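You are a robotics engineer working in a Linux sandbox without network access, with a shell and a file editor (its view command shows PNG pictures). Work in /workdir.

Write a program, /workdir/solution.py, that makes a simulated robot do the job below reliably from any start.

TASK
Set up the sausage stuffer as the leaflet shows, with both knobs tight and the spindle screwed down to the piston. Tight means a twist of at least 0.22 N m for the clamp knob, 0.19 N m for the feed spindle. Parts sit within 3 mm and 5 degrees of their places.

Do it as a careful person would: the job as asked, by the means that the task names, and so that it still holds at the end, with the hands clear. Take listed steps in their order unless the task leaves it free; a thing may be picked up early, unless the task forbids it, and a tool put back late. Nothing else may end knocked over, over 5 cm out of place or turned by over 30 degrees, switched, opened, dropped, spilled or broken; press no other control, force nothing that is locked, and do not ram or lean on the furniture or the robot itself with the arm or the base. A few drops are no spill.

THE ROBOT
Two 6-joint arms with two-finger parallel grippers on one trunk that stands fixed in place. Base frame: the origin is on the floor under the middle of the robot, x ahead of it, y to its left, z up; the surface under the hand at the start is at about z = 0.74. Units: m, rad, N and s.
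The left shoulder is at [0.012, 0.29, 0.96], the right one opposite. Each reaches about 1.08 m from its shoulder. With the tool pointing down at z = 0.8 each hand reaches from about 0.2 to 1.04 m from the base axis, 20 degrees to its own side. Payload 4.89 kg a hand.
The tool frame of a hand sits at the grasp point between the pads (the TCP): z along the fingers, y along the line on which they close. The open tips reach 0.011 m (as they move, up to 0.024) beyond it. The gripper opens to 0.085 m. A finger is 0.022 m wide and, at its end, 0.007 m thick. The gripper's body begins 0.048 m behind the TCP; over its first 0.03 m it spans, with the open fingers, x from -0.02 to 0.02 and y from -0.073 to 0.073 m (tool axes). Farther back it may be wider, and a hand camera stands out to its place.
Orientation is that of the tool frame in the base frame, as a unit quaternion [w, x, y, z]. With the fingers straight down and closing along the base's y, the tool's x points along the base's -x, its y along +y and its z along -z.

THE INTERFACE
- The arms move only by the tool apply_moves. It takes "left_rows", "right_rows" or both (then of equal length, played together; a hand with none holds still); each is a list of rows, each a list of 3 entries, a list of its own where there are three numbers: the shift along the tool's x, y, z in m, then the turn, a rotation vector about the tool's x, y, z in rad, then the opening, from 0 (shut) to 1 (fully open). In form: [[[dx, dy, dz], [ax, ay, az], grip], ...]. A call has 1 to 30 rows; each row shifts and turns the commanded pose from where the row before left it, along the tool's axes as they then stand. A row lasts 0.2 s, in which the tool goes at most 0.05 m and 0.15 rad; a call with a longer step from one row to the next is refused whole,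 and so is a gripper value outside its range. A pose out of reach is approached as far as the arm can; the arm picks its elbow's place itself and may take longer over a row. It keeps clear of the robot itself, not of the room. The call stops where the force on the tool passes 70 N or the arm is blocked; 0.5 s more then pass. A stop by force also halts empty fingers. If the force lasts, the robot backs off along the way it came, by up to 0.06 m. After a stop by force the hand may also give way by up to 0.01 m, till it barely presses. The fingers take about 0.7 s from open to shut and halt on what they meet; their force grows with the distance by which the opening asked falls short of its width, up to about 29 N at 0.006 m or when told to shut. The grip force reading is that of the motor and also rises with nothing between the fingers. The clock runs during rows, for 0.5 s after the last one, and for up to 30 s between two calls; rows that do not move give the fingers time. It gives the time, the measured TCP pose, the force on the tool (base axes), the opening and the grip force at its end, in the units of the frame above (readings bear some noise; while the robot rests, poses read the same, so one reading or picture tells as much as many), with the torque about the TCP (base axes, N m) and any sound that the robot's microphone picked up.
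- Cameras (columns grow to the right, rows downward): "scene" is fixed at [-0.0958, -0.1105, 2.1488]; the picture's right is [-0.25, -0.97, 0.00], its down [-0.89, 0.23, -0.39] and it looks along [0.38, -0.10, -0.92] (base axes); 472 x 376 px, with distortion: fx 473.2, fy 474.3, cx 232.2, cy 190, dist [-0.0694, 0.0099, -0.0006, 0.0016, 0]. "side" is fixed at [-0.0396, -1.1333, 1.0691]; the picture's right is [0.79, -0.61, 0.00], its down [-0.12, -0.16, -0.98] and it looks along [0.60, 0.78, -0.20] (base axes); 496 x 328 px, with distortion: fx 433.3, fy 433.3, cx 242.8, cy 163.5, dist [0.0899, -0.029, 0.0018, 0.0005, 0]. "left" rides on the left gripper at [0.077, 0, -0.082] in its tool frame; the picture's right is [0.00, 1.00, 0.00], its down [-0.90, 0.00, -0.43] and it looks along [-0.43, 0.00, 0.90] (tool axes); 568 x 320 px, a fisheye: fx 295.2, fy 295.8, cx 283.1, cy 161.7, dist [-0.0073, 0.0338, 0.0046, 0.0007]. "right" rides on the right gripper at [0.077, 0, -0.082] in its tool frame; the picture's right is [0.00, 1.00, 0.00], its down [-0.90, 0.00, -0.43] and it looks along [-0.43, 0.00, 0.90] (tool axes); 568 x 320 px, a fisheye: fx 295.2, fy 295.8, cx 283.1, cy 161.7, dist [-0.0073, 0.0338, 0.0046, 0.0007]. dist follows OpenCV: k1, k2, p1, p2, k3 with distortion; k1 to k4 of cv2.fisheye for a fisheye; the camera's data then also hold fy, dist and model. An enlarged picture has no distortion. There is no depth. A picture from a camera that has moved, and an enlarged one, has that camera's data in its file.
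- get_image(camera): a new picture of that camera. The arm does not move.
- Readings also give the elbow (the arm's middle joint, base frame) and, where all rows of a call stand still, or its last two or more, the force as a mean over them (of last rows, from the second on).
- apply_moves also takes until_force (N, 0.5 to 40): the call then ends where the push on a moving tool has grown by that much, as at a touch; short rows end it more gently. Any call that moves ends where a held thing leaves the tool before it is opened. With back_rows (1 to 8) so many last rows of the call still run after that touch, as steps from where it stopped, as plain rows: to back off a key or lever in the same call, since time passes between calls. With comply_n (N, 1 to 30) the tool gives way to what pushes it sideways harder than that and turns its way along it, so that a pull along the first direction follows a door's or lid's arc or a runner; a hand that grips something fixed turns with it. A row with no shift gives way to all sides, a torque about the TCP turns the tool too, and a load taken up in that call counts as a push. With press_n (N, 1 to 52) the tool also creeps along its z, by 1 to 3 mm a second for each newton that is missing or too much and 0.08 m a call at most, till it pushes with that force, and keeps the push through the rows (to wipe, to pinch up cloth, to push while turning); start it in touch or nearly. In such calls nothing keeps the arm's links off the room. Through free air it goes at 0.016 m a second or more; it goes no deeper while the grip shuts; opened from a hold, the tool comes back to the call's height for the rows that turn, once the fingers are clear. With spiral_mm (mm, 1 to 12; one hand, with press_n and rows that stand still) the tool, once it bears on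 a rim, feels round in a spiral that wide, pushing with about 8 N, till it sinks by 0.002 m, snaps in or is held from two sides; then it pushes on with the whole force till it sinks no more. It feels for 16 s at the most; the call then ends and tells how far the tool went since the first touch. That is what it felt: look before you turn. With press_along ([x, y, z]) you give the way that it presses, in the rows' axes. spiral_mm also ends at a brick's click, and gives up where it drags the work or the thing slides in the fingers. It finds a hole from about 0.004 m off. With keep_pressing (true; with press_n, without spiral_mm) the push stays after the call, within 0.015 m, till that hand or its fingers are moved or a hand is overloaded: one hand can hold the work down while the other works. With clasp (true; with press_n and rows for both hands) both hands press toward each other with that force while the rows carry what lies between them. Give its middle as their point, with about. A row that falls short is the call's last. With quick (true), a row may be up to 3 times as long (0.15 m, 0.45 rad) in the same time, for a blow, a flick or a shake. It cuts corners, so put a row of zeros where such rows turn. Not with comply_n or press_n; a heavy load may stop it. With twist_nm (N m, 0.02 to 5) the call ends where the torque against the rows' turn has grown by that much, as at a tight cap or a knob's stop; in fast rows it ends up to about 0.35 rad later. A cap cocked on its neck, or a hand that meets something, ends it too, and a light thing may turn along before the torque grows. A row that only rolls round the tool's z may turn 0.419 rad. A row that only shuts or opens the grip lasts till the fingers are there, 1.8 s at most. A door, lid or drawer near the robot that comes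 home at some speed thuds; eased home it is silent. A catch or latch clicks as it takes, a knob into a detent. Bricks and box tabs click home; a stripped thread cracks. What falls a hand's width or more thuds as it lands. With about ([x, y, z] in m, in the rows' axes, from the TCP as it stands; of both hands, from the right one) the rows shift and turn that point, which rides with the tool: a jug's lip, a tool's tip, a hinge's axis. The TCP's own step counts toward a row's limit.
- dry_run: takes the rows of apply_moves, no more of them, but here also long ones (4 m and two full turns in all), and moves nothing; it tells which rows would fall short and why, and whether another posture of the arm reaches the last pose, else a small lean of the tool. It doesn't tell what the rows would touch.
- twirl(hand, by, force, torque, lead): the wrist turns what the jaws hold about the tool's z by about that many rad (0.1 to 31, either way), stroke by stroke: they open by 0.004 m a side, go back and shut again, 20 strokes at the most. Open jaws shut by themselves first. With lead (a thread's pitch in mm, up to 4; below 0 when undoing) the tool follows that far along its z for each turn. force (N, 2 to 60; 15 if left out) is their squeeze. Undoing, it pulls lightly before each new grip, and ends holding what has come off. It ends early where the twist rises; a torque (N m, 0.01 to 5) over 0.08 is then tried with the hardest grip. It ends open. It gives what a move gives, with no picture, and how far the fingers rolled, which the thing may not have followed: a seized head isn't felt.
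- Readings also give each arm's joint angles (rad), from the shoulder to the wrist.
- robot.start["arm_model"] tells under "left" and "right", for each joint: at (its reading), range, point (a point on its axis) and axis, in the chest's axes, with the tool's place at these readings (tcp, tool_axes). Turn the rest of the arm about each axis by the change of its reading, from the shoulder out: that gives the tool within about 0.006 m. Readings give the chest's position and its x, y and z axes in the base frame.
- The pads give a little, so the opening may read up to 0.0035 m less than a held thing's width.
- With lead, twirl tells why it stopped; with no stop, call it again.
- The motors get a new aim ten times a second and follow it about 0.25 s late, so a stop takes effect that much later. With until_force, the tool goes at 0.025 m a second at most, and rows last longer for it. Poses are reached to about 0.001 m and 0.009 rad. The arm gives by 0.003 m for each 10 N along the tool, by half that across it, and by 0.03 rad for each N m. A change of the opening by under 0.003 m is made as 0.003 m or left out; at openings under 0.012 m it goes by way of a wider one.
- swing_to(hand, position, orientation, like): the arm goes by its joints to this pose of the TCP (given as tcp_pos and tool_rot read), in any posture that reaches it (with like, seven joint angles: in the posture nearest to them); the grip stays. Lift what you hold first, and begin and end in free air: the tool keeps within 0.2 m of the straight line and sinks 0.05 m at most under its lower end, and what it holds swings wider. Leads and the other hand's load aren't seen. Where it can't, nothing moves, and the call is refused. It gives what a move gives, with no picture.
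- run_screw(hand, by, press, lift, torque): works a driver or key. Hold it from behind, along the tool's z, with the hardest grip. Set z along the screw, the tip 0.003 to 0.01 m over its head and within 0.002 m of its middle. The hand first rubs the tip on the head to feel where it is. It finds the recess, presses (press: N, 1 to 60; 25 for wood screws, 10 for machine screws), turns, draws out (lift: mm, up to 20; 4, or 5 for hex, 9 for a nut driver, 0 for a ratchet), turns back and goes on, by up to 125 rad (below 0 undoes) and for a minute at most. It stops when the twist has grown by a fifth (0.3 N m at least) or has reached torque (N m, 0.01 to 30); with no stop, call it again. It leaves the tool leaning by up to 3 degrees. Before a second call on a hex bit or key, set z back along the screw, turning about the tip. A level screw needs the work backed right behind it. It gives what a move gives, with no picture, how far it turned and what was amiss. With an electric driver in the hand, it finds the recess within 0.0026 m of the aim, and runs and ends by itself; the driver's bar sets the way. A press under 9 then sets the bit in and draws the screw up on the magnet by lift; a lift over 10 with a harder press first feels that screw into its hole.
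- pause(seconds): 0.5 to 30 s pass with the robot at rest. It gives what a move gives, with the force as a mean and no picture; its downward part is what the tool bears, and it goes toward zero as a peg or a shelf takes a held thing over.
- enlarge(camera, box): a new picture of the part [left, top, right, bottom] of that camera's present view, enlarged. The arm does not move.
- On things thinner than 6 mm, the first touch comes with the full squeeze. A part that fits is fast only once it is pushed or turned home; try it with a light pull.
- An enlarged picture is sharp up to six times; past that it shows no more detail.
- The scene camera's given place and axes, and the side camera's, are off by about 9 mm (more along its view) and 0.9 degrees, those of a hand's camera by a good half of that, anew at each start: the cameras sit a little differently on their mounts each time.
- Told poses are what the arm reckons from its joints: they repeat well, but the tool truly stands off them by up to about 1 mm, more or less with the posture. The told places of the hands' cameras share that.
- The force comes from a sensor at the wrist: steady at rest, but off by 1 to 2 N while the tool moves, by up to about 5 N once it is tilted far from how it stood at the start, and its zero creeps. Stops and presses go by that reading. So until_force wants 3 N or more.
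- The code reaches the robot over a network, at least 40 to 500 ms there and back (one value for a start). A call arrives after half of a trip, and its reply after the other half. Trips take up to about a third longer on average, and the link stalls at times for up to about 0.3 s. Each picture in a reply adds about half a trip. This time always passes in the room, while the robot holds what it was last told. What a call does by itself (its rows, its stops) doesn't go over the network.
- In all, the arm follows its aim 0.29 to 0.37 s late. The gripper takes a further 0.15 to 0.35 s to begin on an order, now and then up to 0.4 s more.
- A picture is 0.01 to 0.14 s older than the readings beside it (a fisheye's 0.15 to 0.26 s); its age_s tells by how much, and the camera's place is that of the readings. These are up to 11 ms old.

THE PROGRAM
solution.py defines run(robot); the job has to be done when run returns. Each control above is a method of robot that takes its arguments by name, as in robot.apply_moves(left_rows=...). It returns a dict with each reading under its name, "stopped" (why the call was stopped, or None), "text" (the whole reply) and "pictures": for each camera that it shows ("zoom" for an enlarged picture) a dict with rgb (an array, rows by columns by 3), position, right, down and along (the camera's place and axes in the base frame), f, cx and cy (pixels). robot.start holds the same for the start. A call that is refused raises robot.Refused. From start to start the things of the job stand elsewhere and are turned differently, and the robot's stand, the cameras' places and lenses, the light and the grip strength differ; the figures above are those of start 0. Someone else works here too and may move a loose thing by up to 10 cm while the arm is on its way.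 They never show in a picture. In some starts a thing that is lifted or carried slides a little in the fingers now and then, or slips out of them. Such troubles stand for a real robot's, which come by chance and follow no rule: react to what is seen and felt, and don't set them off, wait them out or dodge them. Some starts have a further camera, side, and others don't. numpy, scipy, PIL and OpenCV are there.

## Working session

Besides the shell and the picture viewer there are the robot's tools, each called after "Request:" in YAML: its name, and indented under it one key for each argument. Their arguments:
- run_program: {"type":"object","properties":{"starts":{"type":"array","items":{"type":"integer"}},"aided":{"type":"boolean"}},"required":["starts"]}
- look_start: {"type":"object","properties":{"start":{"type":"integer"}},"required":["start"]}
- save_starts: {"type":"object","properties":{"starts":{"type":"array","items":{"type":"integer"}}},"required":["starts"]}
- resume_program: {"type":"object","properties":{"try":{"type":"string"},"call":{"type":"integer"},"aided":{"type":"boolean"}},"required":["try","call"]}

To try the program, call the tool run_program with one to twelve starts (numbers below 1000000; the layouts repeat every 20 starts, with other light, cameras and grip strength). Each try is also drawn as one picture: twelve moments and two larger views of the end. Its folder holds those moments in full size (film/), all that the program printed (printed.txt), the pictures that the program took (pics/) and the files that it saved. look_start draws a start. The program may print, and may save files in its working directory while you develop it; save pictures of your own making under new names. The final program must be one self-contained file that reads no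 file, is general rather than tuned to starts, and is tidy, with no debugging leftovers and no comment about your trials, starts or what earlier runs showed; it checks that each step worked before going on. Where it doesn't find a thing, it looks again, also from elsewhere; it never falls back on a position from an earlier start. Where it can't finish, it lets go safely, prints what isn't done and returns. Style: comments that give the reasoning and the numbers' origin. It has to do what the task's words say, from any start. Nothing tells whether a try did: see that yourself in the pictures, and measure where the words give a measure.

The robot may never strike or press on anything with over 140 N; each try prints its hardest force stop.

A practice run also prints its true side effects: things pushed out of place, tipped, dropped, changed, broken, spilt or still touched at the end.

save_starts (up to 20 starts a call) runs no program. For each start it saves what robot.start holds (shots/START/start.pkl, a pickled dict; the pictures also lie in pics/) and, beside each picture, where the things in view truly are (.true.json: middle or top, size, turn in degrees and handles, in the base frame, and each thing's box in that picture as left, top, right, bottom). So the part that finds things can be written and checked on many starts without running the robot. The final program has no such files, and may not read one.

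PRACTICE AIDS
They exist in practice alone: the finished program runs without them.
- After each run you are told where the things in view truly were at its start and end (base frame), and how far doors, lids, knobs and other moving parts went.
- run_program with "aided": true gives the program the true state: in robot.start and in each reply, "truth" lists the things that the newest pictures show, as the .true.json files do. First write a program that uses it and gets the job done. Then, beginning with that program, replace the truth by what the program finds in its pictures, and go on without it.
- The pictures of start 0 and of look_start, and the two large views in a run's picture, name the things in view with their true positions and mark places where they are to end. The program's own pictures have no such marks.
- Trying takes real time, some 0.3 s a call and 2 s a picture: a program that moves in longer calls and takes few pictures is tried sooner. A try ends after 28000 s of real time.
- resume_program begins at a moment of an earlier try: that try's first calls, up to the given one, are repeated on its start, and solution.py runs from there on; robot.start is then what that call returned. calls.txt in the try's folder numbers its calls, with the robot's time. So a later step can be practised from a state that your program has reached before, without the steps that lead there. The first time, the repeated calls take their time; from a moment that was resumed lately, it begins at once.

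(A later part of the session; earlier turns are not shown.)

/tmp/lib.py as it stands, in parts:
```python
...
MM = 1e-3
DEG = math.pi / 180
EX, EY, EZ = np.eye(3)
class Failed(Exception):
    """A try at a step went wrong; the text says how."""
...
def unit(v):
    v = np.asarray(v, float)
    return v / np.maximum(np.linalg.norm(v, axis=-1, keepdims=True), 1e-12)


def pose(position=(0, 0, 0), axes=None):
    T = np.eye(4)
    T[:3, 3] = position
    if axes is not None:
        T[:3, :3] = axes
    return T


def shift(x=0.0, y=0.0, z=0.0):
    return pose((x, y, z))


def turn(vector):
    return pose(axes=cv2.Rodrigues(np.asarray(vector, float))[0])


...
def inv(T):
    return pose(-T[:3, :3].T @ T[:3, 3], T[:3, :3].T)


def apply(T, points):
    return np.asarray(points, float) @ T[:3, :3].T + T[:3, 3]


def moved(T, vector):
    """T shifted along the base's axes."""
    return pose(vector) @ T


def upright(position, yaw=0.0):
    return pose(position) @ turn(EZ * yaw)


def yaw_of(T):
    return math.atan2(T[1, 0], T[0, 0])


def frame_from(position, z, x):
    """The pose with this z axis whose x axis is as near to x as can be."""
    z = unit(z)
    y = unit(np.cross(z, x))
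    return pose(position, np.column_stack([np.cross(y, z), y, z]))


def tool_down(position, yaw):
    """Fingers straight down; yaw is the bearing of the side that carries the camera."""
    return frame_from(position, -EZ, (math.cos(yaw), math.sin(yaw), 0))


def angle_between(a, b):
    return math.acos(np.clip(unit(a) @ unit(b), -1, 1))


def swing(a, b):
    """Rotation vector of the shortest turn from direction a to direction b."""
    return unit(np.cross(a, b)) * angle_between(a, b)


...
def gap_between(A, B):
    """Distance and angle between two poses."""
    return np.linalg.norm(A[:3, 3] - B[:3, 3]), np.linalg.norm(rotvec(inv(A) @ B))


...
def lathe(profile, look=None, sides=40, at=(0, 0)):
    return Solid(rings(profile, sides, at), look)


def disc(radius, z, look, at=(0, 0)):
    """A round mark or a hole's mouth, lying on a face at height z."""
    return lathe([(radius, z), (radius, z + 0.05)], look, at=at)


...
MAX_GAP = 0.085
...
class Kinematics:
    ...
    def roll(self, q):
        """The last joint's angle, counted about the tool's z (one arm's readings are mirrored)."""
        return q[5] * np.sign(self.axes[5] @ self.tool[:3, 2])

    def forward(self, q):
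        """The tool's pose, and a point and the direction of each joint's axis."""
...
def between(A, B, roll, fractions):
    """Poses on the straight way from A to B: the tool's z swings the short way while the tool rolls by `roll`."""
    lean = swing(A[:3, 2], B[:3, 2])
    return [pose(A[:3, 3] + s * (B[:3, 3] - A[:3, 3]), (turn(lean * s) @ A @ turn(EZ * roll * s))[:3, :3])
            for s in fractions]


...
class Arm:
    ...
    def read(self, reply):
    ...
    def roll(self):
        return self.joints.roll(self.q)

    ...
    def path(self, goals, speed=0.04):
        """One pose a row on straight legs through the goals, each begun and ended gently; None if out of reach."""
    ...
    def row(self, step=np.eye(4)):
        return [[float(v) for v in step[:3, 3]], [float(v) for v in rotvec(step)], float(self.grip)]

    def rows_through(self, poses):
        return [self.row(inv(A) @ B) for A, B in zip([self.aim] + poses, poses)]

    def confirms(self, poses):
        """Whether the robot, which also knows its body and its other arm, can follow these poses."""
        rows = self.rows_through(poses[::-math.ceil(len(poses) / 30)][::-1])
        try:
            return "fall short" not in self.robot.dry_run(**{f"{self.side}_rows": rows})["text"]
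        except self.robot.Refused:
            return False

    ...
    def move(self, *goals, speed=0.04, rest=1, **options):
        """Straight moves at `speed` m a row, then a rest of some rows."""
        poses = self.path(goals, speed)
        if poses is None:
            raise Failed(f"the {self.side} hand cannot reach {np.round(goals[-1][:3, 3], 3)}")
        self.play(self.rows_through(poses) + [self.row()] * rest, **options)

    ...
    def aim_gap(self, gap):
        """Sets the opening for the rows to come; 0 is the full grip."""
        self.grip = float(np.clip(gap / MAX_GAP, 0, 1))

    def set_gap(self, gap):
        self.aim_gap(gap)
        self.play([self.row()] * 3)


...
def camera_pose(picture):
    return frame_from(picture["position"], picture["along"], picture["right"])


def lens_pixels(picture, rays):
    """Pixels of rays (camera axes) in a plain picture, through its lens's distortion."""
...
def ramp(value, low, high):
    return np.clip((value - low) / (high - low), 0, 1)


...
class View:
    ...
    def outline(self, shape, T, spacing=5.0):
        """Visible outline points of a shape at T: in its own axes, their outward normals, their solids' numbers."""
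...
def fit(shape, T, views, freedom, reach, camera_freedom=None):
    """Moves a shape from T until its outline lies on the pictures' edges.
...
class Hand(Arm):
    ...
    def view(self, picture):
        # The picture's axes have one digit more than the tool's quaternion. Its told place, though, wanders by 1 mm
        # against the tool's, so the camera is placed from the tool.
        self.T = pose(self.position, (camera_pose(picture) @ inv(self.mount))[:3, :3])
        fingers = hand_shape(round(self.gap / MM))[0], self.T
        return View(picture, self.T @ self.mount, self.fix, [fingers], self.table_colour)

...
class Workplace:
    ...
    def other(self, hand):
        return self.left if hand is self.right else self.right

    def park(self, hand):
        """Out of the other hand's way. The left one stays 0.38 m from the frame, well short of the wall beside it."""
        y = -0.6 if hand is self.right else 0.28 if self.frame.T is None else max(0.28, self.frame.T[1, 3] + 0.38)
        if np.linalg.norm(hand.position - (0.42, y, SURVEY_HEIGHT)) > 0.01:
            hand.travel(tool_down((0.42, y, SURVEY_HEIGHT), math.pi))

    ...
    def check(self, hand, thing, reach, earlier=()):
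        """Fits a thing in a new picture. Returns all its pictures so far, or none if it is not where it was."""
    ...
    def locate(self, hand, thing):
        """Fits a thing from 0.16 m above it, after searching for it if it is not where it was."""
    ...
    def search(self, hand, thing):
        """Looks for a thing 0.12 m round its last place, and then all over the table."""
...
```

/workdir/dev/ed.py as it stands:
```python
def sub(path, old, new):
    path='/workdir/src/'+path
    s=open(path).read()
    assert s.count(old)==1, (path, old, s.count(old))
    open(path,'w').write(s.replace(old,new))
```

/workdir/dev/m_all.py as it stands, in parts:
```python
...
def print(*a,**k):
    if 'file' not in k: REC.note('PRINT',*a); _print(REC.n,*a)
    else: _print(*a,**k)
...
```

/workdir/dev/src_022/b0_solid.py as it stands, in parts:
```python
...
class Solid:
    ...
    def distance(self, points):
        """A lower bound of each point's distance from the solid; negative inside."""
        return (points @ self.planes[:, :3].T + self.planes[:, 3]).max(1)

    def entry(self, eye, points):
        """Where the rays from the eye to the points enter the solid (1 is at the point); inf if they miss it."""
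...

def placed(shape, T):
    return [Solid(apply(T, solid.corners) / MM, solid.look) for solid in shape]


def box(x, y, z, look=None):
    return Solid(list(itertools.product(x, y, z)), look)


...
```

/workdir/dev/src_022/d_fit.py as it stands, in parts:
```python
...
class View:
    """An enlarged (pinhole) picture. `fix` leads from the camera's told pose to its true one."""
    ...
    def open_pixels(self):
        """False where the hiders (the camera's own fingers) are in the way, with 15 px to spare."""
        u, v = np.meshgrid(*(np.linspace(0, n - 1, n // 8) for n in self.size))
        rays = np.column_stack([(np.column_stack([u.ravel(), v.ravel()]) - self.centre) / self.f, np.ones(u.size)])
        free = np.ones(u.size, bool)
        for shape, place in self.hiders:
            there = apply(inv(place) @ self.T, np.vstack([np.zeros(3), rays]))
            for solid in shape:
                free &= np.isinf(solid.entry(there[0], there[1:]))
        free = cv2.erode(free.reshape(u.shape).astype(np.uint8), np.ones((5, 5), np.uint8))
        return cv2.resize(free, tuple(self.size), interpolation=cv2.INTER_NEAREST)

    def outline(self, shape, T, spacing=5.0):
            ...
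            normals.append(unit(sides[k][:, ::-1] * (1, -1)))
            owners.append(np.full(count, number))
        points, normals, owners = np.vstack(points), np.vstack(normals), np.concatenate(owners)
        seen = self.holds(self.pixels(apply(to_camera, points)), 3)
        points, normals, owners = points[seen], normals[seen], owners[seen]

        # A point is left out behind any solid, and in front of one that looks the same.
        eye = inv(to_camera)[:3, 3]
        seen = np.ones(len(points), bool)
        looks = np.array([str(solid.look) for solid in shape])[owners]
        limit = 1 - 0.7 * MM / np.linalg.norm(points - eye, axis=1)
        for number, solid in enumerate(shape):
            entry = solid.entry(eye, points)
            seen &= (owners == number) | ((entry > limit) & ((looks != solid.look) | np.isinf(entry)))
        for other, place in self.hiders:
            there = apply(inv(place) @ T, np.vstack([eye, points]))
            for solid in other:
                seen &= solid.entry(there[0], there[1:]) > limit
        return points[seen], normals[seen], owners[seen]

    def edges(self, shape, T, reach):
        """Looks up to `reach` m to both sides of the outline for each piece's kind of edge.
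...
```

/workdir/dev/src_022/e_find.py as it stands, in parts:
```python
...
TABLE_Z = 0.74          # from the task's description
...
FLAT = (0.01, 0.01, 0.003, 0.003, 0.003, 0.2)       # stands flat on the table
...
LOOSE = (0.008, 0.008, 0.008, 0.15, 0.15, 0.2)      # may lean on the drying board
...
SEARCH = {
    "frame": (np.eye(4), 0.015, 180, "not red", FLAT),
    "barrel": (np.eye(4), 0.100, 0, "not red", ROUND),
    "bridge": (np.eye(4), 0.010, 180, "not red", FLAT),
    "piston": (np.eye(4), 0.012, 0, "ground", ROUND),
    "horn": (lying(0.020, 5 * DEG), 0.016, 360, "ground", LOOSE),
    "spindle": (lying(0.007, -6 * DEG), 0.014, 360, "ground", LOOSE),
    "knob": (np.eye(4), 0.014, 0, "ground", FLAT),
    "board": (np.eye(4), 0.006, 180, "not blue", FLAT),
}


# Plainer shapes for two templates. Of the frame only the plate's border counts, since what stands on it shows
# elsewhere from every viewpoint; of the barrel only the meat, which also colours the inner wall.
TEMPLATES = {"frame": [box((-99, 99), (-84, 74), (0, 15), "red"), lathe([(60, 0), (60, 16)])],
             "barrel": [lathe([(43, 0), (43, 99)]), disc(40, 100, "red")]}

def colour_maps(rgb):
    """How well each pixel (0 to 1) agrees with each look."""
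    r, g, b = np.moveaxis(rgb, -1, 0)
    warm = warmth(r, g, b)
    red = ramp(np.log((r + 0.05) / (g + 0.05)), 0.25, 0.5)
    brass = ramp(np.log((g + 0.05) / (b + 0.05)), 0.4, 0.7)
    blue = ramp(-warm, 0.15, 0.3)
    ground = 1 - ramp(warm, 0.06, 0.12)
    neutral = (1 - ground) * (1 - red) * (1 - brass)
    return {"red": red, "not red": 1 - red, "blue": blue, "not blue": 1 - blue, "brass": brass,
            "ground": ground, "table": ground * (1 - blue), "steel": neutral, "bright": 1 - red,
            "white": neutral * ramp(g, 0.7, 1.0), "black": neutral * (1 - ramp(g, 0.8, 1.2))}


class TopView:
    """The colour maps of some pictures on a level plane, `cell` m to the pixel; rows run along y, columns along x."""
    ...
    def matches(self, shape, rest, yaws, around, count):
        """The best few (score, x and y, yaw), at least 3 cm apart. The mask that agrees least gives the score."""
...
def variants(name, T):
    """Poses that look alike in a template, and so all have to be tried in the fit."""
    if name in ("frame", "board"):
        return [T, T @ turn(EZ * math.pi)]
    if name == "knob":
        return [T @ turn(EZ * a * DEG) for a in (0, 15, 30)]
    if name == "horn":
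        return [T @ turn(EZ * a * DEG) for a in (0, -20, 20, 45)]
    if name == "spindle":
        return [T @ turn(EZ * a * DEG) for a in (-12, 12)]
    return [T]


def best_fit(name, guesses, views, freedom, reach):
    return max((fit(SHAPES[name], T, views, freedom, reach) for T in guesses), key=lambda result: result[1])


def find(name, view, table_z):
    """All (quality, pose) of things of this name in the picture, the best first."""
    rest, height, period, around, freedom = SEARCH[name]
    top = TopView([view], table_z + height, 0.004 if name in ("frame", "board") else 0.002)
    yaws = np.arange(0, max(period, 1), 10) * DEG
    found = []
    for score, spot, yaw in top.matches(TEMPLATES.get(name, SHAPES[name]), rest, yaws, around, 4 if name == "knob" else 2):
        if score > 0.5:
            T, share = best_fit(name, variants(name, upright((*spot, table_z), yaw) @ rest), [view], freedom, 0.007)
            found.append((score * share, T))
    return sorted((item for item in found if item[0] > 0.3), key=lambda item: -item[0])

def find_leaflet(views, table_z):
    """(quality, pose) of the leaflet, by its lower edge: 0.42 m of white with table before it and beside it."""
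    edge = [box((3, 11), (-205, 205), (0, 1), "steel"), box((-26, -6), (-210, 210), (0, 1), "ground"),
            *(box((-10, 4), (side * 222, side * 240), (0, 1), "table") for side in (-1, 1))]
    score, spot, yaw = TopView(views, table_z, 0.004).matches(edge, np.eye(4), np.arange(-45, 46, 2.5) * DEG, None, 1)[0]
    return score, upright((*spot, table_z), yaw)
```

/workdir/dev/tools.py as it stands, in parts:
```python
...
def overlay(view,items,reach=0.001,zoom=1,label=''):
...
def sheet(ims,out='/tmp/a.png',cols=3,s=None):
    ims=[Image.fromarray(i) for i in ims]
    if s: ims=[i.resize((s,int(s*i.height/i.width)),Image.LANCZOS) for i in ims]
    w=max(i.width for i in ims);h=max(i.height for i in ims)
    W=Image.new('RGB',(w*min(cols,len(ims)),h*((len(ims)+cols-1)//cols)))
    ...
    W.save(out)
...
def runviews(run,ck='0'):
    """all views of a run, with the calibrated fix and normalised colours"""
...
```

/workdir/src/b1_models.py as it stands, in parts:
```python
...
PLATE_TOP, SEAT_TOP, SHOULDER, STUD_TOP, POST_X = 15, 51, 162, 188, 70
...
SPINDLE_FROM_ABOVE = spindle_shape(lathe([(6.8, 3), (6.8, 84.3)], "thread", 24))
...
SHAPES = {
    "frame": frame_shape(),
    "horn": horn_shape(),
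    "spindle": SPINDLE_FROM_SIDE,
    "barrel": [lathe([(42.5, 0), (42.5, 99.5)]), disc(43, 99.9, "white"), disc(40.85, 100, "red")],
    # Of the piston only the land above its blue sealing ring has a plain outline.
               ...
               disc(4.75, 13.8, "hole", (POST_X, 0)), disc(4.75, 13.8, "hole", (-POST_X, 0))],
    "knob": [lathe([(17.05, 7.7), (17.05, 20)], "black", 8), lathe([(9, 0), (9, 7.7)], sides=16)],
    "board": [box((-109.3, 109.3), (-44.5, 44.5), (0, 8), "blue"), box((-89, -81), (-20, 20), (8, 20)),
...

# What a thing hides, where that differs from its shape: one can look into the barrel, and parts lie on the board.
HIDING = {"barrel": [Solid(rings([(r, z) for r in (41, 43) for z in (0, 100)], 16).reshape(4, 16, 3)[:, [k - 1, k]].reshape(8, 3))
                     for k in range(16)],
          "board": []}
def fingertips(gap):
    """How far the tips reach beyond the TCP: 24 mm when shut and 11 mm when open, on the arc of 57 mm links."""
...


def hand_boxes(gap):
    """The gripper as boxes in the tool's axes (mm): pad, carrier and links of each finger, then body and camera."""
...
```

```bash
cd /workdir && cp -r src dev/src_024 && cat > /tmp/e1.py <<'E'
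exec(open('/workdir/dev/ed.py').read())
sub('b1_models.py','''lathe([(9, 0), (9, 7.7)], sides=16)],''','''lathe([(9, 0), (9, 7.7)], "brass", 24)],''')
sub('b1_models.py','''# What a thing hides,''','''KNOB_HEAD = 13.85      # height of the middle of the knob's head, which is 31.4 across its flats

# What a thing hides,''')
sub('e_find.py','''    "knob": (np.eye(4), 0.014, 0, "ground", FLAT),
''','''    "knob": (np.eye(4), 0.014, 0, "ground", FLAT),
    "fallen knob": (np.eye(4), 0.016, 0, "not knob", LOOSE),
''')
sub('e_find.py','''# Plainer shapes for two templates. Of the frame only the plate's border counts, since what stands on it shows
# elsewhere from every viewpoint; of the barrel only the meat, which also colours the inner wall.
''','''# Plainer shapes for some templates. Of the frame only the plate's border counts, since what stands on it shows
# elsewhere from every viewpoint; of the barrel only the meat, which also colours the inner wall; and a knob that
# may lie any way up is just a spot of black and brass.
''')
sub('e_find.py','''disc(40, 100, "red")]}''','''disc(40, 100, "red")],
             "fallen knob": [lathe([(17, 0), (17, 1)]), disc(9, 2, "knob")]}''')
sub('e_find.py','''    return {"red": red,''','''    black = neutral * (1 - ramp(g, 0.8, 1.2))
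    knob = np.maximum(black, brass * (1 - ramp(r - g, 0.6, 0.9)))
    return {"red": red,''')
sub('e_find.py','''"black": neutral * (1 - ramp(g, 0.8, 1.2))}''','''"black": black, "knob": knob, "not knob": 1 - knob}''')
sub('e_find.py','''    if name == "horn":
''','''    if name == "fallen knob":
        # Upright, on its collar's rim and its head's edge, on a flat, or upside down; the head stays where it is.
        found = []
        for tilt, yaws in ((0, (0, 15, 30)), (49, range(0, 360, 30)), (90, range(0, 360, 30)), (180, (0, 15, 30))):
            rest = turn(EY * tilt * DEG) @ turn(EZ * 22.5 * DEG) @ shift(z=-KNOB_HEAD * MM)
            height = TABLE_Z - min(apply(rest, solid.corners)[:, 2].min() for solid in SHAPES["knob"])
            found += [upright((*apply(T, KNOB_HEAD * MM * EZ)[:2], height), yaw * DEG) @ rest for yaw in yaws]
        return found
    if name == "horn":
''')
sub('e_find.py','''def best_fit(name, guesses, views, freedom, reach):
    return max((fit(SHAPES[name], T, views, freedom, reach) for T in guesses), key=lambda result: result[1])


def find(name, view, table_z):
    """All (quality, pose) of things of this name in the picture, the best first."""
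    rest, height, period, around, freedom = SEARCH[name]
    top = TopView([view], table_z + height, 0.004 if name in ("frame", "board") else 0.002)
    yaws = np.arange(0, max(period, 1), 10) * DEG
    found = []
    for score, spot, yaw in top.matches(TEMPLATES.get(name, SHAPES[name]), rest, yaws, around, 4 if name == "knob" else 2):
        if score > 0.5:
            T, share = best_fit(name, variants(name, upright((*spot, table_z), yaw) @ rest), [view], freedom, 0.007)
''','''def best_fit(shape, guesses, views, freedom, reach):
    """The fit that explains most: the length of outline that lies on edges, less the length that does not."""
    def support(T, share):
        return (2 * share - 1) * sum(len(view.outline(shape, T)[0]) for view in views) if share > 0.5 else share - 0.5

    return max((fit(shape, T, views, freedom, reach) for T in guesses), key=lambda result: support(*result))


def find(name, shape, view):
    """All (quality, pose) of things of this name in the picture, the best first."""
    rest, height, period, around, freedom = SEARCH[name]
    top = TopView([view], TABLE_Z + height, 0.004 if name in ("frame", "board") else 0.002)
    yaws = np.arange(0, max(period, 1), 10) * DEG
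    found = []
    for score, spot, yaw in top.matches(TEMPLATES.get(name, shape), rest, yaws, around, 4 if "knob" in name else 2):
        if score > 0.5:
            T, share = best_fit(shape, variants(name, upright((*spot, TABLE_Z), yaw) @ rest), [view], freedom, 0.007)
''')
sub('e_find.py','''def find_leaflet(views, table_z):''','''def find_leaflet(views):''')
sub('e_find.py','''TopView(views, table_z, 0.004)''','''TopView(views, TABLE_Z, 0.004)''')
sub('e_find.py','''    return score, upright((*spot, table_z), yaw)''','''    return score, upright((*spot, TABLE_Z), yaw)''')
E
python3 /tmp/e1.py && cat > /tmp/k5.py <<'E'
exec(open('/workdir/dev/tools.py').read())
import re,time
ims=[]; S=SHAPES['knob']
for s in range(6,17):
    vs,st=runviews(f'024_start{s}'); ks=sorted(vs)
    for m in re.finditer(r'knob n (\d+) tilt (\d+)',open(f'/workdir/runs/024_start{s}/printed.txt').read()):
        n,tilt=int(m[1]),int(m[2]); i=max(j for j,k in enumerate(ks) if k<n)
        a,b,c=(vs[k] for k in ks[i:i+3])
        tr=min((np.array(t['centre']) for t in b.meta['truth']['clamp knob']),key=lambda p:np.linalg.norm(p[:2]-b.meta['T'][:2,3]))
        t=time.time(); r=find('fallen knob',S,a); t1=time.time()-t
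        def d(T): return f"{np.linalg.norm(apply(T,[0,0,.01])-tr)*1000:.1f}mm/{angle_between(T[:3,2],EZ)/DEG:.0f}"
        line=f"{s}:{n} tilt {tilt} | "+' '.join(f"{q:.2f}:{d(T)}" for q,T in r)+f" ({t1:.1f}s) |"
        if r:
            T=min(r,key=lambda x:np.linalg.norm(apply(x[1],[0,0,.01])-tr))[1]
            for V in ([b],[c],[c,b]):
                T,sh=best_fit(S,variants('fallen knob',T),V,LOOSE,0.008); line+=f" {sh:.2f}:{d(T)}"
            if tilt: ims.append(overlay(c,[(S,T)],label=f'{s}:{n}'))
        print(line)
sheet(ims,cols=6,s=280)
E
python3 /tmp/k5.py
```

```text
6:281 tilt 180 | 0.82:2.0mm/179 0.42:51.9mm/52 (1.2s) | 0.78:2.0mm/179 0.79:1.8mm/179 0.79:1.2mm/180
6:308 tilt 0 | 0.92:2.6mm/1 (0.8s) | 1.00:1.7mm/2 0.91:2.2mm/1 0.95:0.4mm/3
7:288 tilt 0 | 0.99:2.6mm/1 (1.4s) | 1.00:2.9mm/0 0.79:2.1mm/1 0.88:1.4mm/2
7:315 tilt 180 | 0.85:2.3mm/179 (0.4s) | 0.80:3.1mm/179 0.99:8.3mm/3 0.80:1.6mm/179
8:298 tilt 0 | 0.99:2.6mm/2 (1.0s) | 0.89:1.4mm/1 0.79:3.2mm/3 0.83:0.7mm/1
9:292 tilt 90 | 1.00:1.8mm/89 0.89:133.6mm/1 (1.6s) | 0.90:2.3mm/91 0.96:1.9mm/90 0.98:0.3mm/89
9:319 tilt 0 | 0.94:2.2mm/2 0.88:134.7mm/90 (1.8s) | 0.91:1.5mm/0 0.79:8.0mm/53 0.84:1.2mm/0
10:317 tilt 180 | 0.82:1.1mm/179 (1.3s) | 0.86:1.6mm/179 0.87:2.0mm/179 0.86:1.7mm/179
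10:344 tilt 0 | 0.90:2.1mm/1 0.59:138.9mm/175 (0.8s) | 1.00:1.7mm/1 0.92:1.4mm/0 0.96:0.8mm/1
11:292 tilt 0 | 0.87:3.3mm/2 0.44:155.7mm/86 (1.0s) | 1.00:2.2mm/0 0.86:1.5mm/2 0.92:1.4mm/1
11:319 tilt 180 | 0.84:3.0mm/179 (0.5s) | 0.86:2.1mm/179 0.87:2.3mm/179 0.86:0.9mm/180
12:293 tilt 180 | 0.83:2.0mm/179 (1.0s) | 0.85:1.7mm/179 0.73:1.9mm/179 0.79:1.3mm/179
12:320 tilt 90 | 0.83:1.4mm/90 0.78:198.4mm/179 0.35:44.0mm/45 (1.5s) | 0.57:10.6mm/58 0.68:7.5mm/94 0.79:1.4mm/90
13:292 tilt 0 | 0.98:2.4mm/1 0.43:197.9mm/59 (0.6s) | 1.00:1.4mm/1 0.86:1.0mm/0 0.93:0.4mm/1
13:319 tilt 180 | 0.72:2.8mm/178 0.53:146.5mm/46 (1.0s) | 0.79:1.6mm/179 0.73:2.1mm/179 0.74:0.5mm/179
14:258 tilt 180 | 0.96:132.7mm/50 0.86:2.2mm/179 (1.1s) | 0.87:1.4mm/179 0.79:2.2mm/179 0.82:0.6mm/180
15:257 tilt 180 | 0.88:4.8mm/178 0.60:133.4mm/4 (1.0s) | 0.81:2.5mm/179 0.79:2.2mm/179 0.80:1.7mm/180
16:341 tilt 47 | 0.89:1.9mm/48 0.65:283.1mm/2 0.62:165.3mm/58 (1.3s) | 1.00:1.2mm/48 1.00:1.9mm/48 1.00:1.1mm/48
16:368 tilt 0 | 0.99:2.6mm/1 (0.8s) | 0.99:0.8mm/0 0.82:1.3mm/4 0.90:0.7mm/1
```

View /tmp/a.png

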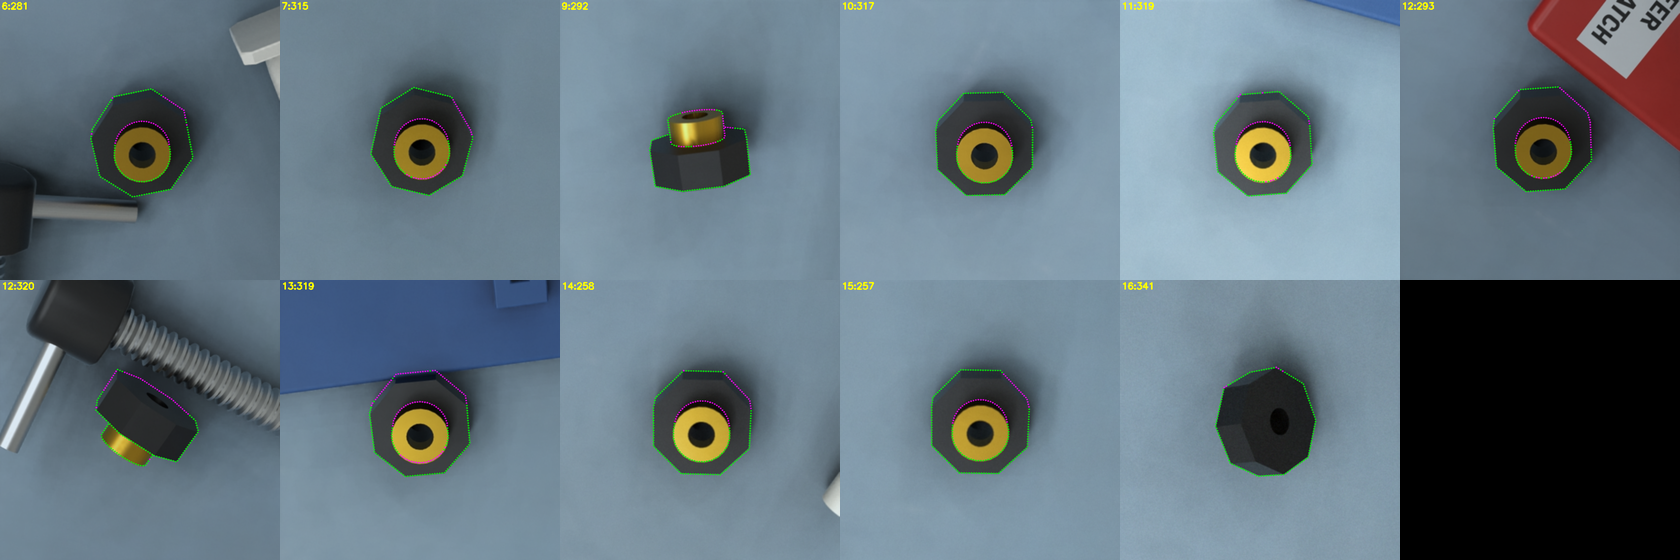

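```bash
cd /workdir && cat > /tmp/e2.py <<'E'
exec(open('/workdir/dev/ed.py').read())
sub('b1_models.py','''"brass", 24)],''','''"brass", 24), disc(4.2, -0.1, "bore")],''')
sub('b0_solid.py','''def placed(shape, T):''','''def in_sight(eye, points, hiders):
    """Which points the eye sees past the (shape, pose) pairs. A point just on a hider's near face is seen."""
    seen = np.ones(len(points), bool)
    limit = 1 - 0.7 * MM / np.linalg.norm(points - eye, axis=1)
    for shape, T in hiders:
        there = apply(inv(T), np.vstack([eye, points]))
        for solid in shape:
            seen &= solid.entry(there[0], there[1:]) > limit
    return seen


def placed(shape, T):''')
sub('d_fit.py','''        free = np.ones(u.size, bool)
        for shape, place in self.hiders:
            there = apply(inv(place) @ self.T, np.vstack([np.zeros(3), rays]))
            for solid in shape:
                free &= np.isinf(solid.entry(there[0], there[1:]))
''','''        free = in_sight(self.T[:3, 3], apply(self.T, rays), self.hiders)
''')
sub('d_fit.py','''        seen = np.ones(len(points), bool)
        looks =''','''        seen = in_sight(self.T[:3, 3], apply(T, points), self.hiders)
        looks =''')
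sub('d_fit.py','''        for other, place in self.hiders:
            there = apply(inv(place) @ T, np.vstack([eye, points]))
            for solid in other:
                seen &= solid.entry(there[0], there[1:]) > limit
''','')
sub('e_find.py','''        found = []
        for tilt, yaws''','''        found = [T]
        for tilt, yaws''')
E
python3 /tmp/e2.py
cat > src/f_scene.py <<'E'


# ----------------------------------------------------------------------------
# The things on the table, and the hands among them
# ----------------------------------------------------------------------------

# The tool's pose in the part's axes, the part's width there, and how much less this grasp is liked (in mm of room).
Grasp = namedtuple("Grasp", "local width penalty")
FINGER_ROOM = 0.020     # the fingers come down this much wider than the part
WRIST = 0.242           # from the TCP back to the wrist's middle, by the arm's model


def cloud(shape, step):
    """Points on and just under the surface of a shape, about `step` m apart."""
    points = []
    for solid in shape:
        low, high = solid.corners.min(0), solid.corners.max(0)
        lines = [np.linspace(a, b, int((b - a) / step) + 2) for a, b in zip(low, high)]
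        grid = np.stack(np.meshgrid(*lines), -1).reshape(-1, 3)
        depth = solid.distance(grid)
        points += [solid.corners[::1 + len(solid.corners) // 40], grid[(depth < 1e-6) & (depth > -step / 2)]]
    return np.vstack(points)


@functools.lru_cache(None)
def hand_shape(gap_mm):
    """The gripper's solids, of which the camera is the last, and points on them."""
    solids = [box(*sides) for sides in hand_boxes(gap_mm * MM)]
    return solids, np.vstack([cloud([solid], solid.radius / 3.5) for solid in solids])


class Thing:
    def __init__(self, kind, T=None):
        self.kind, self.shape, self.T = kind, SHAPES[kind], T
        self.points = cloud(self.shape, 0.012)
        self.centre = (self.points.min(0) + self.points.max(0)) / 2
        self.radius = np.linalg.norm(self.points - self.centre, axis=1).max()
        self.fallen = False     # it has slipped from the fingers or been pushed by them, and may lie any way

    @property
    def middle(self):
        return apply(self.T, self.centre)

    @property
    def search_name(self):
        return "fallen knob" if self.fallen and self.kind == "knob" else self.kind

    @property
    def freedom(self):
        return LOOSE if self.fallen else SEARCH[self.kind].freedom

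    def fit(self, views, reach):
        shape = SPINDLE_FROM_ABOVE if self.kind == "spindle" and self.T[2, 2] > 0.8 else self.shape
        guesses = variants(self.search_name, self.T) if self.kind == "knob" else [self.T]
        return best_fit(shape, guesses, views, self.freedom, reach)

    def clearance(self, points, cap):
        """The least distance of the points from the thing, or `cap` if that is less."""
        points = apply(inv(self.T), points[np.linalg.norm(points - self.middle, axis=1) < self.radius + cap])
        for solid in self.shape:
            near = points[np.linalg.norm(points - solid.middle, axis=1) < solid.radius + cap]
            cap = min(cap, solid.distance(near).min(initial=cap))
        return cap


class Hand(Arm):
    """An arm with its camera and what it holds. `things` are all things of the job."""

    def __init__(self, robot, side, things):
        super().__init__(robot, side)
        self.things = things
        self.lens = robot.start["pictures"][side]
        self.mount = inv(self.T) @ camera_pose(self.lens)
        self.fix, self.table_colour = np.eye(4), np.ones(3)
        self.held, self.hold, self.width = None, None, 0.0     # the thing in the fingers, its pose in the tool's axes

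    @property
    def grasp(self):
        return Grasp(inv(self.hold), self.width, 0.0)

    def play(self, rows, **options):
        """Runs rows, and makes sure that the load is still there and that only a wanted touch has stopped them."""
        super().play(rows, **options)
        if self.held and self.gap < 0.5 * self.width:
            thing, self.held = self.held, None
            below = np.r_[apply(self.T @ self.hold, thing.centre)[:2], TABLE_Z]
            rest = turn(EZ * yaw_of(thing.T)) @ SEARCH[thing.kind].rest
            thing.T, thing.fallen = moved(rest, below - apply(rest, thing.centre) * (1, 1, 0)), True
            raise Failed(f"the {thing.kind} slipped out of the {self.side} hand")
        if self.stopped and not options:
            raise Failed(f"the {self.side} hand was stopped: {self.stopped}")

    def others(self, ignore=()):
        return [thing for thing in self.things if thing.T is not None and thing is not self.held and thing not in ignore]

    def hiders(self, wanted):
        """What may stand between the camera and the wanted thing."""
        middle = self.position if wanted is self.held else wanted.middle
        shapes = [(HIDING.get(thing.kind, thing.shape), thing.T) for thing in self.others([wanted])
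                  if np.linalg.norm(thing.middle - middle) < thing.radius + 0.15]
        return shapes + ([(self.held.shape, self.T @ self.hold)] if self.held not in (None, wanted) else [])

    def picture(self, box):
        return self.robot.enlarge(camera=self.side, box=[int(v) for v in box])["pictures"]["zoom"]

    def view(self, picture):
        # The picture's axes have one digit more than the tool's quaternion. Its told place, though, wanders by 1 mm
        # against the tool's, so the camera is placed from the tool.
        self.T = pose(self.position, (camera_pose(picture) @ inv(self.mount))[:3, :3])
        fingers = hand_shape(round(self.gap / MM))[0][:-1], self.T
        return View(picture, self.T @ self.mount, self.fix, [fingers], self.table_colour)

    def shoot(self, centre, radius, wanted=None):
        """An enlarged picture that takes in a ball, as far as the lens does."""
        ray = apply(inv(self.T @ self.mount @ self.fix), centre)
        pixels = lens_pixels(self.lens, ray + radius * unit(np.cross(ray, [EX, -EX, EY, -EY])))
        size = np.array(self.lens["rgb"].shape[1::-1])
        view = self.view(self.picture([*np.clip(pixels.min(0), 0, size - 60), *np.clip(pixels.max(0), 60, size)]))
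        view.hiders += self.hiders(wanted) if wanted else []
        return view

    def clearance(self, poses, gap, ignore=(), cap=0.03, loaded=False):
        """How near the hand, and its load if `loaded`, comes to the things at these poses."""
        points = hand_shape(round(gap / MM))[1]
        if loaded and self.held:
            points = np.vstack([points, apply(self.hold, self.held.points)])
        points = np.vstack([apply(T, points) for T in poses])
        return min([cap] + [thing.clearance(points, cap) for thing in self.others(ignore)])

    def posture(self, T):
        """Joint angles at T. None if it is out of reach, or leans so that the wrist's housings (60 mm) lack room."""
        q = self.joints.posture(T)
        if q is not None and T[2, 2] > -0.95:
            wrist = np.vstack([self.joints.forward(q)[1][3:5], apply(T, -WRIST * EZ)])
            if min([wrist[:, 2].min() - TABLE_Z] + [thing.clearance(wrist, 0.1) for thing in self.others()]) < 0.075:
                return None
        return q

    def way_to(self, goal):
        """A path up, across and down, at the lowest height that leaves 20 mm to everything; None if there is none.

        Nothing on the table overhangs the hand, so the upright legs are clear wherever their lower ends are.
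        """
        low, gap = min(self.T[2, 3], goal[2, 3]), max(self.gap, self.grip * MAX_GAP * (not self.held))
        if np.linalg.norm((goal - self.T)[:2, 3]) > 0.05:
            low = max(low, TABLE_Z + 0.14)      # over the barrel, the tallest loose part, wherever it may have been put
        if max(self.T[2, 2], goal[2, 2]) > -0.85:
            low = max(low, TABLE_Z + 0.22)      # a leaning tool's wrist hangs low, and it too has to clear the frame
        for height in np.arange(low, 1.26, 0.02):
            corners = [moved(T, EZ * max(0, height - T[2, 3])) for T in (self.T, goal)]
            route = self.route(self.T, corners[0], self.q)
            route = route and self.route(*corners, route[1])
            if route:
                count = 3 + int(gap_between(*corners)[0] / 0.02 + (abs(route[0]) + gap_between(*corners)[1]) / 0.3)
                if self.clearance(between(*corners, route[0], np.linspace(0, 1, count)), gap, loaded=True) > 0.02:
                    poses = self.path([T for T, end in zip(corners, (self.T, goal)) if T[2, 3] > end[2, 3] + MM] + [goal])
                    if poses and self.confirms(poses):
                        return poses
        return None

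    def travel(self, goals):
        """Goes to the first of the goals to which there is a way, and returns it."""
        for goal in goals:
            poses = self.posture(goal) is not None and self.way_to(goal)
            if poses:
                self.play(self.rows_through(poses) + [self.row()] * 2)
                return goal
        raise Failed(f"the {self.side} hand finds no way to where it has to go")

    def take(self, thing, grasp):
        """Comes down the last 0.04 m by feel, and grips."""
        goal = thing.T @ grasp.local
        self.aim_gap(grasp.width + FINGER_ROOM)
        self.move(goal @ shift(z=-0.04), rest=4)
        self.move(goal, speed=0.005, until_force=6)
        arrived = gap_between(self.T, goal)[0] < 0.003
        if arrived:
            self.set_gap(0)
        if not arrived or abs(self.gap - grasp.width) > min(0.004, 0.45 * grasp.width):
            self.set_gap(grasp.width + FINGER_ROOM)
            self.move(self.T @ shift(z=-0.04), speed=0.02)
            thing.fallen = True
            raise Failed(f"the fingers {'missed' if arrived else 'met something on their way to'} the {thing.kind}")
        self.held, self.hold, self.width = thing, inv(self.T) @ thing.T, grasp.width
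        if thing.kind in ("horn", "spindle"):
            # The flat pads turn a round shaft square to the line on which they close.
            axis = self.hold[:3, 2]
            self.hold = turn(swing(axis, axis * (1, 0, 1))) @ self.hold

    def measure_hold(self):
        """Fits the held part in the tool's axes: the pads leave it free only to slide and turn between them."""
        thing = self.held
        view = self.shoot(apply(self.T @ self.hold, thing.centre), thing.radius + 0.008, thing)
        freedom = np.r_[0.004, 0.002, 0.004, 0.02, 0.1, 0.02]
        if thing.kind in ("horn", "spindle"):
            freedom[3 + np.abs(self.hold[:3, 2]).argmax()] = 0.15
        shape = SPINDLE_FROM_ABOVE if thing.kind == "spindle" and self.hold[2, 2] < -0.8 else thing.shape
        T, share = fit(placed(shape, self.hold), self.T, [view], freedom, 0.004)
        if share > 0.5:
            self.hold = inv(self.T) @ T @ self.hold

    def let_go(self):
        """Opens a little, notes where the part now is, and draws the fingers straight back."""
        self.held.T, self.held = self.T @ self.hold, None
        self.set_gap(self.width + 0.012)
        self.move(self.T @ shift(z=-0.045), speed=0.02, rest=0)
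E
cat > src/h_pick.py <<'E'


# ----------------------------------------------------------------------------
# Taking parts up, handing them over and putting them down
# ----------------------------------------------------------------------------

def grasp_at(point, z, x, width, depth, penalty=0.0):
    """Fingers along z whose tips, shut on `width`, reach `depth` past the point (all in mm)."""
    tcp = np.array(point) * MM + unit(z) * (depth * MM - fingertips(width * MM))
    return Grasp(frame_from(tcp, z, x), width * MM, penalty)


def level(degrees):
    return np.array([math.cos(degrees * DEG), math.sin(degrees * DEG), 0])


# The grasps by which screws are turned. The spindle is taken by its hub, with the handle between the fingers. Turned
# by 30 degrees, the handle leaves the camera a view of the screw and is about to bear on the pads' edges.
SCREW_GRASPS = {"knob": [grasp_at((0, 0, 20), -EZ, level(a + 22.5), 31.4, 14) for a in range(0, 360, 45)],
                "spindle": [grasp_at((0, 0, 108), -EZ, level(a - 30), 30, 21) for a in (0, 180)]}


def grasps(kind, T):
    """The ways to take a part up that lies at T."""
    down = -T[2, :3]
    bearing = math.atan2(down[1], down[0]) / DEG
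    if kind == "barrel":
        # Wider than the jaws, so it is pinched by its wall; the tips stay 6 mm above the meat.
        return [grasp_at(41.5 * level(a) + 100 * EZ, -EZ, level(a + side), 4, 22)
                for a in range(0, 360, 20) for side in (90, -90)]
    if kind == "piston":
        return [grasp_at((0, 0, 32), -EZ, level(a), 26, 14) for a in range(0, 360, 20)]
    if kind == "bridge":
        return [grasp_at((x, 0, 14), -EZ, level(a), 34, 11, abs(x) / 4) for a in (0, 180) for x in (0, -20, 20)]
    if kind == "knob":
        # One that has tumbled is taken from straight above, by any two flats that stand upright.
        flats = [y for y in (level(a + 22.5) for a in range(0, 360, 45)) if abs(y @ down) < 0.3 and T[2, 2] < 0.9]
        return SCREW_GRASPS[kind] + [grasp_at(KNOB_HEAD * EZ, down - y * (y @ down), np.cross(y, down), 31.4, depth, 8 - depth)
                                     for y in flats for depth in (8, 5.5, 3.5)]
    if kind == "spindle":
        return SCREW_GRASPS[kind] if T[2, 2] > 0.8 else [
            grasp_at((0, 0, z), level(bearing), side * EZ, 14, depth, abs(z - 52) / 4 + 7 - depth)
            for z in (52, 44, 60, 36, 68, 28, 20) for side in (1, -1) for depth in (7, 5)]
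    # The horn's flange has to stand square in its slot. If the horn lies rolled, the tool leans by that much in
    # all: a share of it now, the rest at the slot.
    square = 90 * round(bearing / 90)
    found = [grasp_at((0, 0, z), level(square + share * (bearing - square)), side * EZ, 18, depth,
                      abs(z - 45) / 6 + 8 - depth + abs((share - 0.5) * (bearing - square)) / 4 + 12 * (side > 0))
             for z in (45, 35, 65) for side in (1, -1) for depth in (8, 5) for share in (0, 0.5, 1)]
    return [Grasp(g.local @ turn(EZ * a * DEG), g.width, g.penalty + abs(a) / 2) for g in found for a in (0, -8, 8)]


def anyhow(hand, grasp):
    return True


class Picker(Workplace):
    def finger_room(self, hand, thing, T, grasp, opening):
        """The room round the open hand, up to 12 mm, on a part at T. The fingers fit into the barrel with it."""
        inside = self.barrel.clearance(apply(T, [thing.centre]), 0.01) < 0
        poses = [T @ grasp.local @ shift(z=z) for z in (0, -0.02, -0.045)]
        return hand.clearance(poses, grasp.width + opening, [thing, self.barrel] if inside else [thing], cap=0.012)

    def open_grasps(self, hand, thing, T):
        """The grasps on a part at T that are in reach and clear of everything, the roomiest first."""
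        options = []
        for grasp in grasps(thing.kind, T):
            tool = T @ grasp.local
            lowest = apply(tool, hand_shape(round(grasp.width / MM))[1])[:, 2].min()
            q = hand.posture(tool) if lowest > TABLE_Z + MM else None
            if q is not None and hand.posture(tool @ shift(z=-0.1)) is not None:
                room = self.finger_room(hand, thing, T, grasp, FINGER_ROOM)
                if room > 0:
                    options.append((min(room / MM, 10) - grasp.penalty - 0.5 * abs(q[5]), grasp))
        return [grasp for _, grasp in sorted(options, key=lambda item: -item[0])]

    def choice(self, thing, T, tests, hands):
        """The hand and grasp that pass the first test that any do, the nearer hand first; else that hand and None."""
        hands = sorted(hands, key=lambda hand: np.linalg.norm(hand.joints.points[0] - T[:3, 3]))
        options = functools.lru_cache(None)(lambda hand: self.open_grasps(hand, thing, T))
        return next(((hand, grasp) for suits in tests for hand in hands for grasp in options(hand) if suits(hand, grasp)),
                    (hands[0], None))

    def fetch(self, thing, *tests):
        """Looks from 0.16 m and again from just above the grasp, takes the part and lifts it 0.05 m.

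        Returns the hand, or None if the fingers have no room.
        """
        for hand in self.hands:
            if hand.held is thing:
                return hand
        looker = self.choice(thing, thing.T, tests, self.hands)[0]
        views = self.locate(looker, thing)
        hand, grasp = self.choice(thing, thing.T, tests, self.hands)
        if grasp is None:
            return None
        if hand is not looker:
            # Each arm has its own errors, so it goes by its own pictures.
            views = self.locate(hand, thing)
        hand.travel([thing.T @ grasp.local @ shift(z=-0.05)])
        if not self.check(hand, thing, 0.004, views):
            self.search(hand, thing)
            raise Failed(f"the {thing.kind} was moved")
        grasp = self.choice(thing, thing.T, tests, [hand])[1]
        if grasp is None:
            return None
        if gap_between(hand.T, thing.T @ grasp.local @ shift(z=-0.05))[1] > 0.1:
            hand.travel([thing.T @ grasp.local @ shift(z=-0.05)])
        hand.take(thing, grasp)
        hand.move(moved(hand.T, 0.05 * EZ), speed=0.015, rest=2)
        return hand

    def meeting(self, giver, thing, grasp, holds):
        """Where the other hand can take a part over by one of `holds`: the part's pose and that grasp, or None.

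        Both tools lean in alike from their own sides: by 45 degrees if the grasps are square to each other, and
        level if they face each other. The more they lean, the higher they meet, since the wrists then hang lower.
        """
        taker, side = self.other(giver), 1 if giver is self.right else -1
        spots = sorted(itertools.product((0.5, 0.6, 0.7), (-0.24, -0.12, 0, 0.12)),
                       key=lambda p: 0.1 * side * p[1] - min(np.linalg.norm(p - self.frame.middle[:2]), 0.25))
        for hold in holds:
            points = apply(inv(grasp.local) @ hold.local, hand_shape(round((hold.width + FINGER_ROOM) / MM))[1])
            if min(solid.distance(points).min() for solid in hand_shape(round(grasp.width / MM))[0]) < 0.002:
                continue
            a, b = grasp.local[:3, 2], hold.local[:3, 2]
            own = frame_from(thing.centre, a - b, a + b if a @ b > -0.9 else -grasp.local[:3, 0])
            height = TABLE_Z + 0.22 - 0.21 * min(0, a @ b)
            for bearing, spot in itertools.product((90, 60, 120), spots):
                T = frame_from((*spot, height), side * level(bearing), -EZ) @ inv(own)
                poses = [(hand, T @ g.local @ shift(z=z)) for hand, g in ((giver, grasp), (taker, hold)) for z in (0, -0.1)]
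                if all(hand.posture(P) is not None and hand.clearance([P], 0.05, [thing]) >= 0.03 for hand, P in poses):
                    return T, hold
        return None

    def hand_over(self, giver, T, hold):
        thing, taker = giver.held, self.other(giver)
        self.park(taker)
        giver.travel([T @ inv(giver.hold)])
        giver.measure_hold()
        thing.T = giver.T @ giver.hold
        taker.aim_gap(hold.width + FINGER_ROOM)
        taker.travel([thing.T @ hold.local @ shift(z=-0.1)])
        taker.take(thing, hold)
        giver.let_go()
        self.park(giver)
        return taker

    def free_spots(self, hand, near):
        """Poses for the held part on bare table, with the tool straight down: nearest first, the roomy ones before all."""
        thing = hand.held
        others = hand.others() + [Thing("horn space", self.frame.T)]
        places = [p for p in itertools.product(np.arange(0.36, 0.9, 0.03), np.arange(-0.5, 0.5, 0.03), [TABLE_Z])
                  if self.table.distance(np.array([p]))[0] < 0.01]
        places.sort(key=lambda p: np.linalg.norm((p - near)[:2]))
        for room, place, yaw in itertools.product((0.045, 0.02), places, (0, 90, -90, 180)):
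            T = tool_down((0, 0, 0), yaw_of(hand.T) + yaw * DEG) @ hand.hold
            T = moved(T, place - np.r_[apply(T, thing.centre)[:2], apply(T, thing.points)[:, 2].min()])
            if (all(other.clearance(apply(T, thing.points[::3]), room) >= room for other in others)
                    and hand.posture(T @ inv(hand.hold)) is not None
                    and self.finger_room(hand, thing, T, hand.grasp, FINGER_ROOM) > 0.008):
                yield T

    def put_down(self, hand, near, good=lambda T: True):
        """Lowers the held part by feel onto a free spot that is `good`."""
        if hand.held is self.spindle and hand.hold[2, 2] < -0.8:
            # Held by its hub it cannot be laid flat, so it goes back to the other hand first.
            meeting = self.meeting(hand, self.spindle, hand.grasp, grasps("spindle", SEARCH["spindle"].rest))
            if meeting is None:
                raise Failed("the spindle cannot be laid down")
            hand = self.hand_over(hand, *meeting)
        hand.measure_hold()
        spots = filter(good, itertools.islice(self.free_spots(hand, near), 80))
        above = hand.travel(moved(T @ inv(hand.hold), 0.025 * EZ) for T in spots)
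        hand.move(moved(above, -0.035 * EZ), speed=0.002, rest=0, until_force=4)
        hand.let_go()

    def set_aside(self, thing):
        hand = self.fetch(thing, anyhow)
        if hand is None:
            raise Failed(f"no hand can move the {thing.kind}")
        self.put_down(hand, hand.position)

    def seatings(self, hand, thing, grasp, targets):
        """The targets at which the hand can set the part down, held so, and let go: the roomiest first.

        The last joint should then be near its middle, or for a screw near its lower end, with a long stroke ahead.
        """
        wrist = -2.6 if thing.kind in SCREW_GRASPS else 0.0
        found = []
        for target in targets:
            tool = target @ grasp.local
            q = hand.posture(tool) if angle_between(tool[:3, 2], -EZ) < (47 if thing is self.horn else 20) * DEG else None
            # On its way there the part may have to pass over the frame's studs.
            rise = max(0.03, TABLE_Z + STUD_TOP * MM + 0.04 - apply(target, thing.points)[:, 2].min())
            if q is not None and hand.posture(moved(tool, rise * EZ)) is not None:
                room = self.finger_room(hand, thing, target, grasp, 0.012)
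                if room > 0.002:
                    found.append((room / MM - abs(hand.joints.roll(q) - wrist), target))
        return [target for _, target in sorted(found, key=lambda item: -item[0])]

    def bring(self, thing, targets):
        """Returns a hand that holds the part so that it can set it on one of the targets.

        That is the hand that takes it up, or the other one after a hand-over (the lying spindle, a tumbled knob).
        Where neither will do, the part is first carried toward the middle, between the arms.
        """
        def direct(hand, grasp):
            return self.seatings(hand, thing, grasp, targets)

        @functools.lru_cache(None)
        def holds(hand):
            return [grasp for grasp in SCREW_GRASPS.get(thing.kind, []) if direct(hand, grasp)]

        def handed(hand, grasp):
            return self.meeting(hand, thing, grasp, holds(self.other(hand)))

        if thing.fallen and np.linalg.norm((thing.middle - apply(targets[0], thing.centre))[:2]) < 0.01:
            thing.T = targets[0]    # it slipped right above its place, so it is looked for there first
        for _ in range(3):
            hand = self.fetch(thing, direct, handed, anyhow)
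            if hand is None:
                loose = [other for other in self.parts if other is not thing and other not in self.fitted]
                hemming = [other for other in loose if other.clearance(apply(thing.T, thing.points), 0.06) < 0.06]
                if not hemming:
                    raise Failed(f"no hand finds a hold on the {thing.kind}")
                self.set_aside(min(hemming, key=lambda other: np.linalg.norm(other.middle - thing.middle)))
            elif direct(hand, hand.grasp):
                return hand
            elif meeting := handed(hand, hand.grasp):
                return self.hand_over(hand, *meeting)
            else:
                self.put_down(hand, np.array([0.55, 0, TABLE_Z]), lambda T: self.choice(thing, T, (direct, handed), self.hands)[1])
        raise Failed(f"no hand can carry the {thing.kind} to its place")
E
```

```text
(no output)
```

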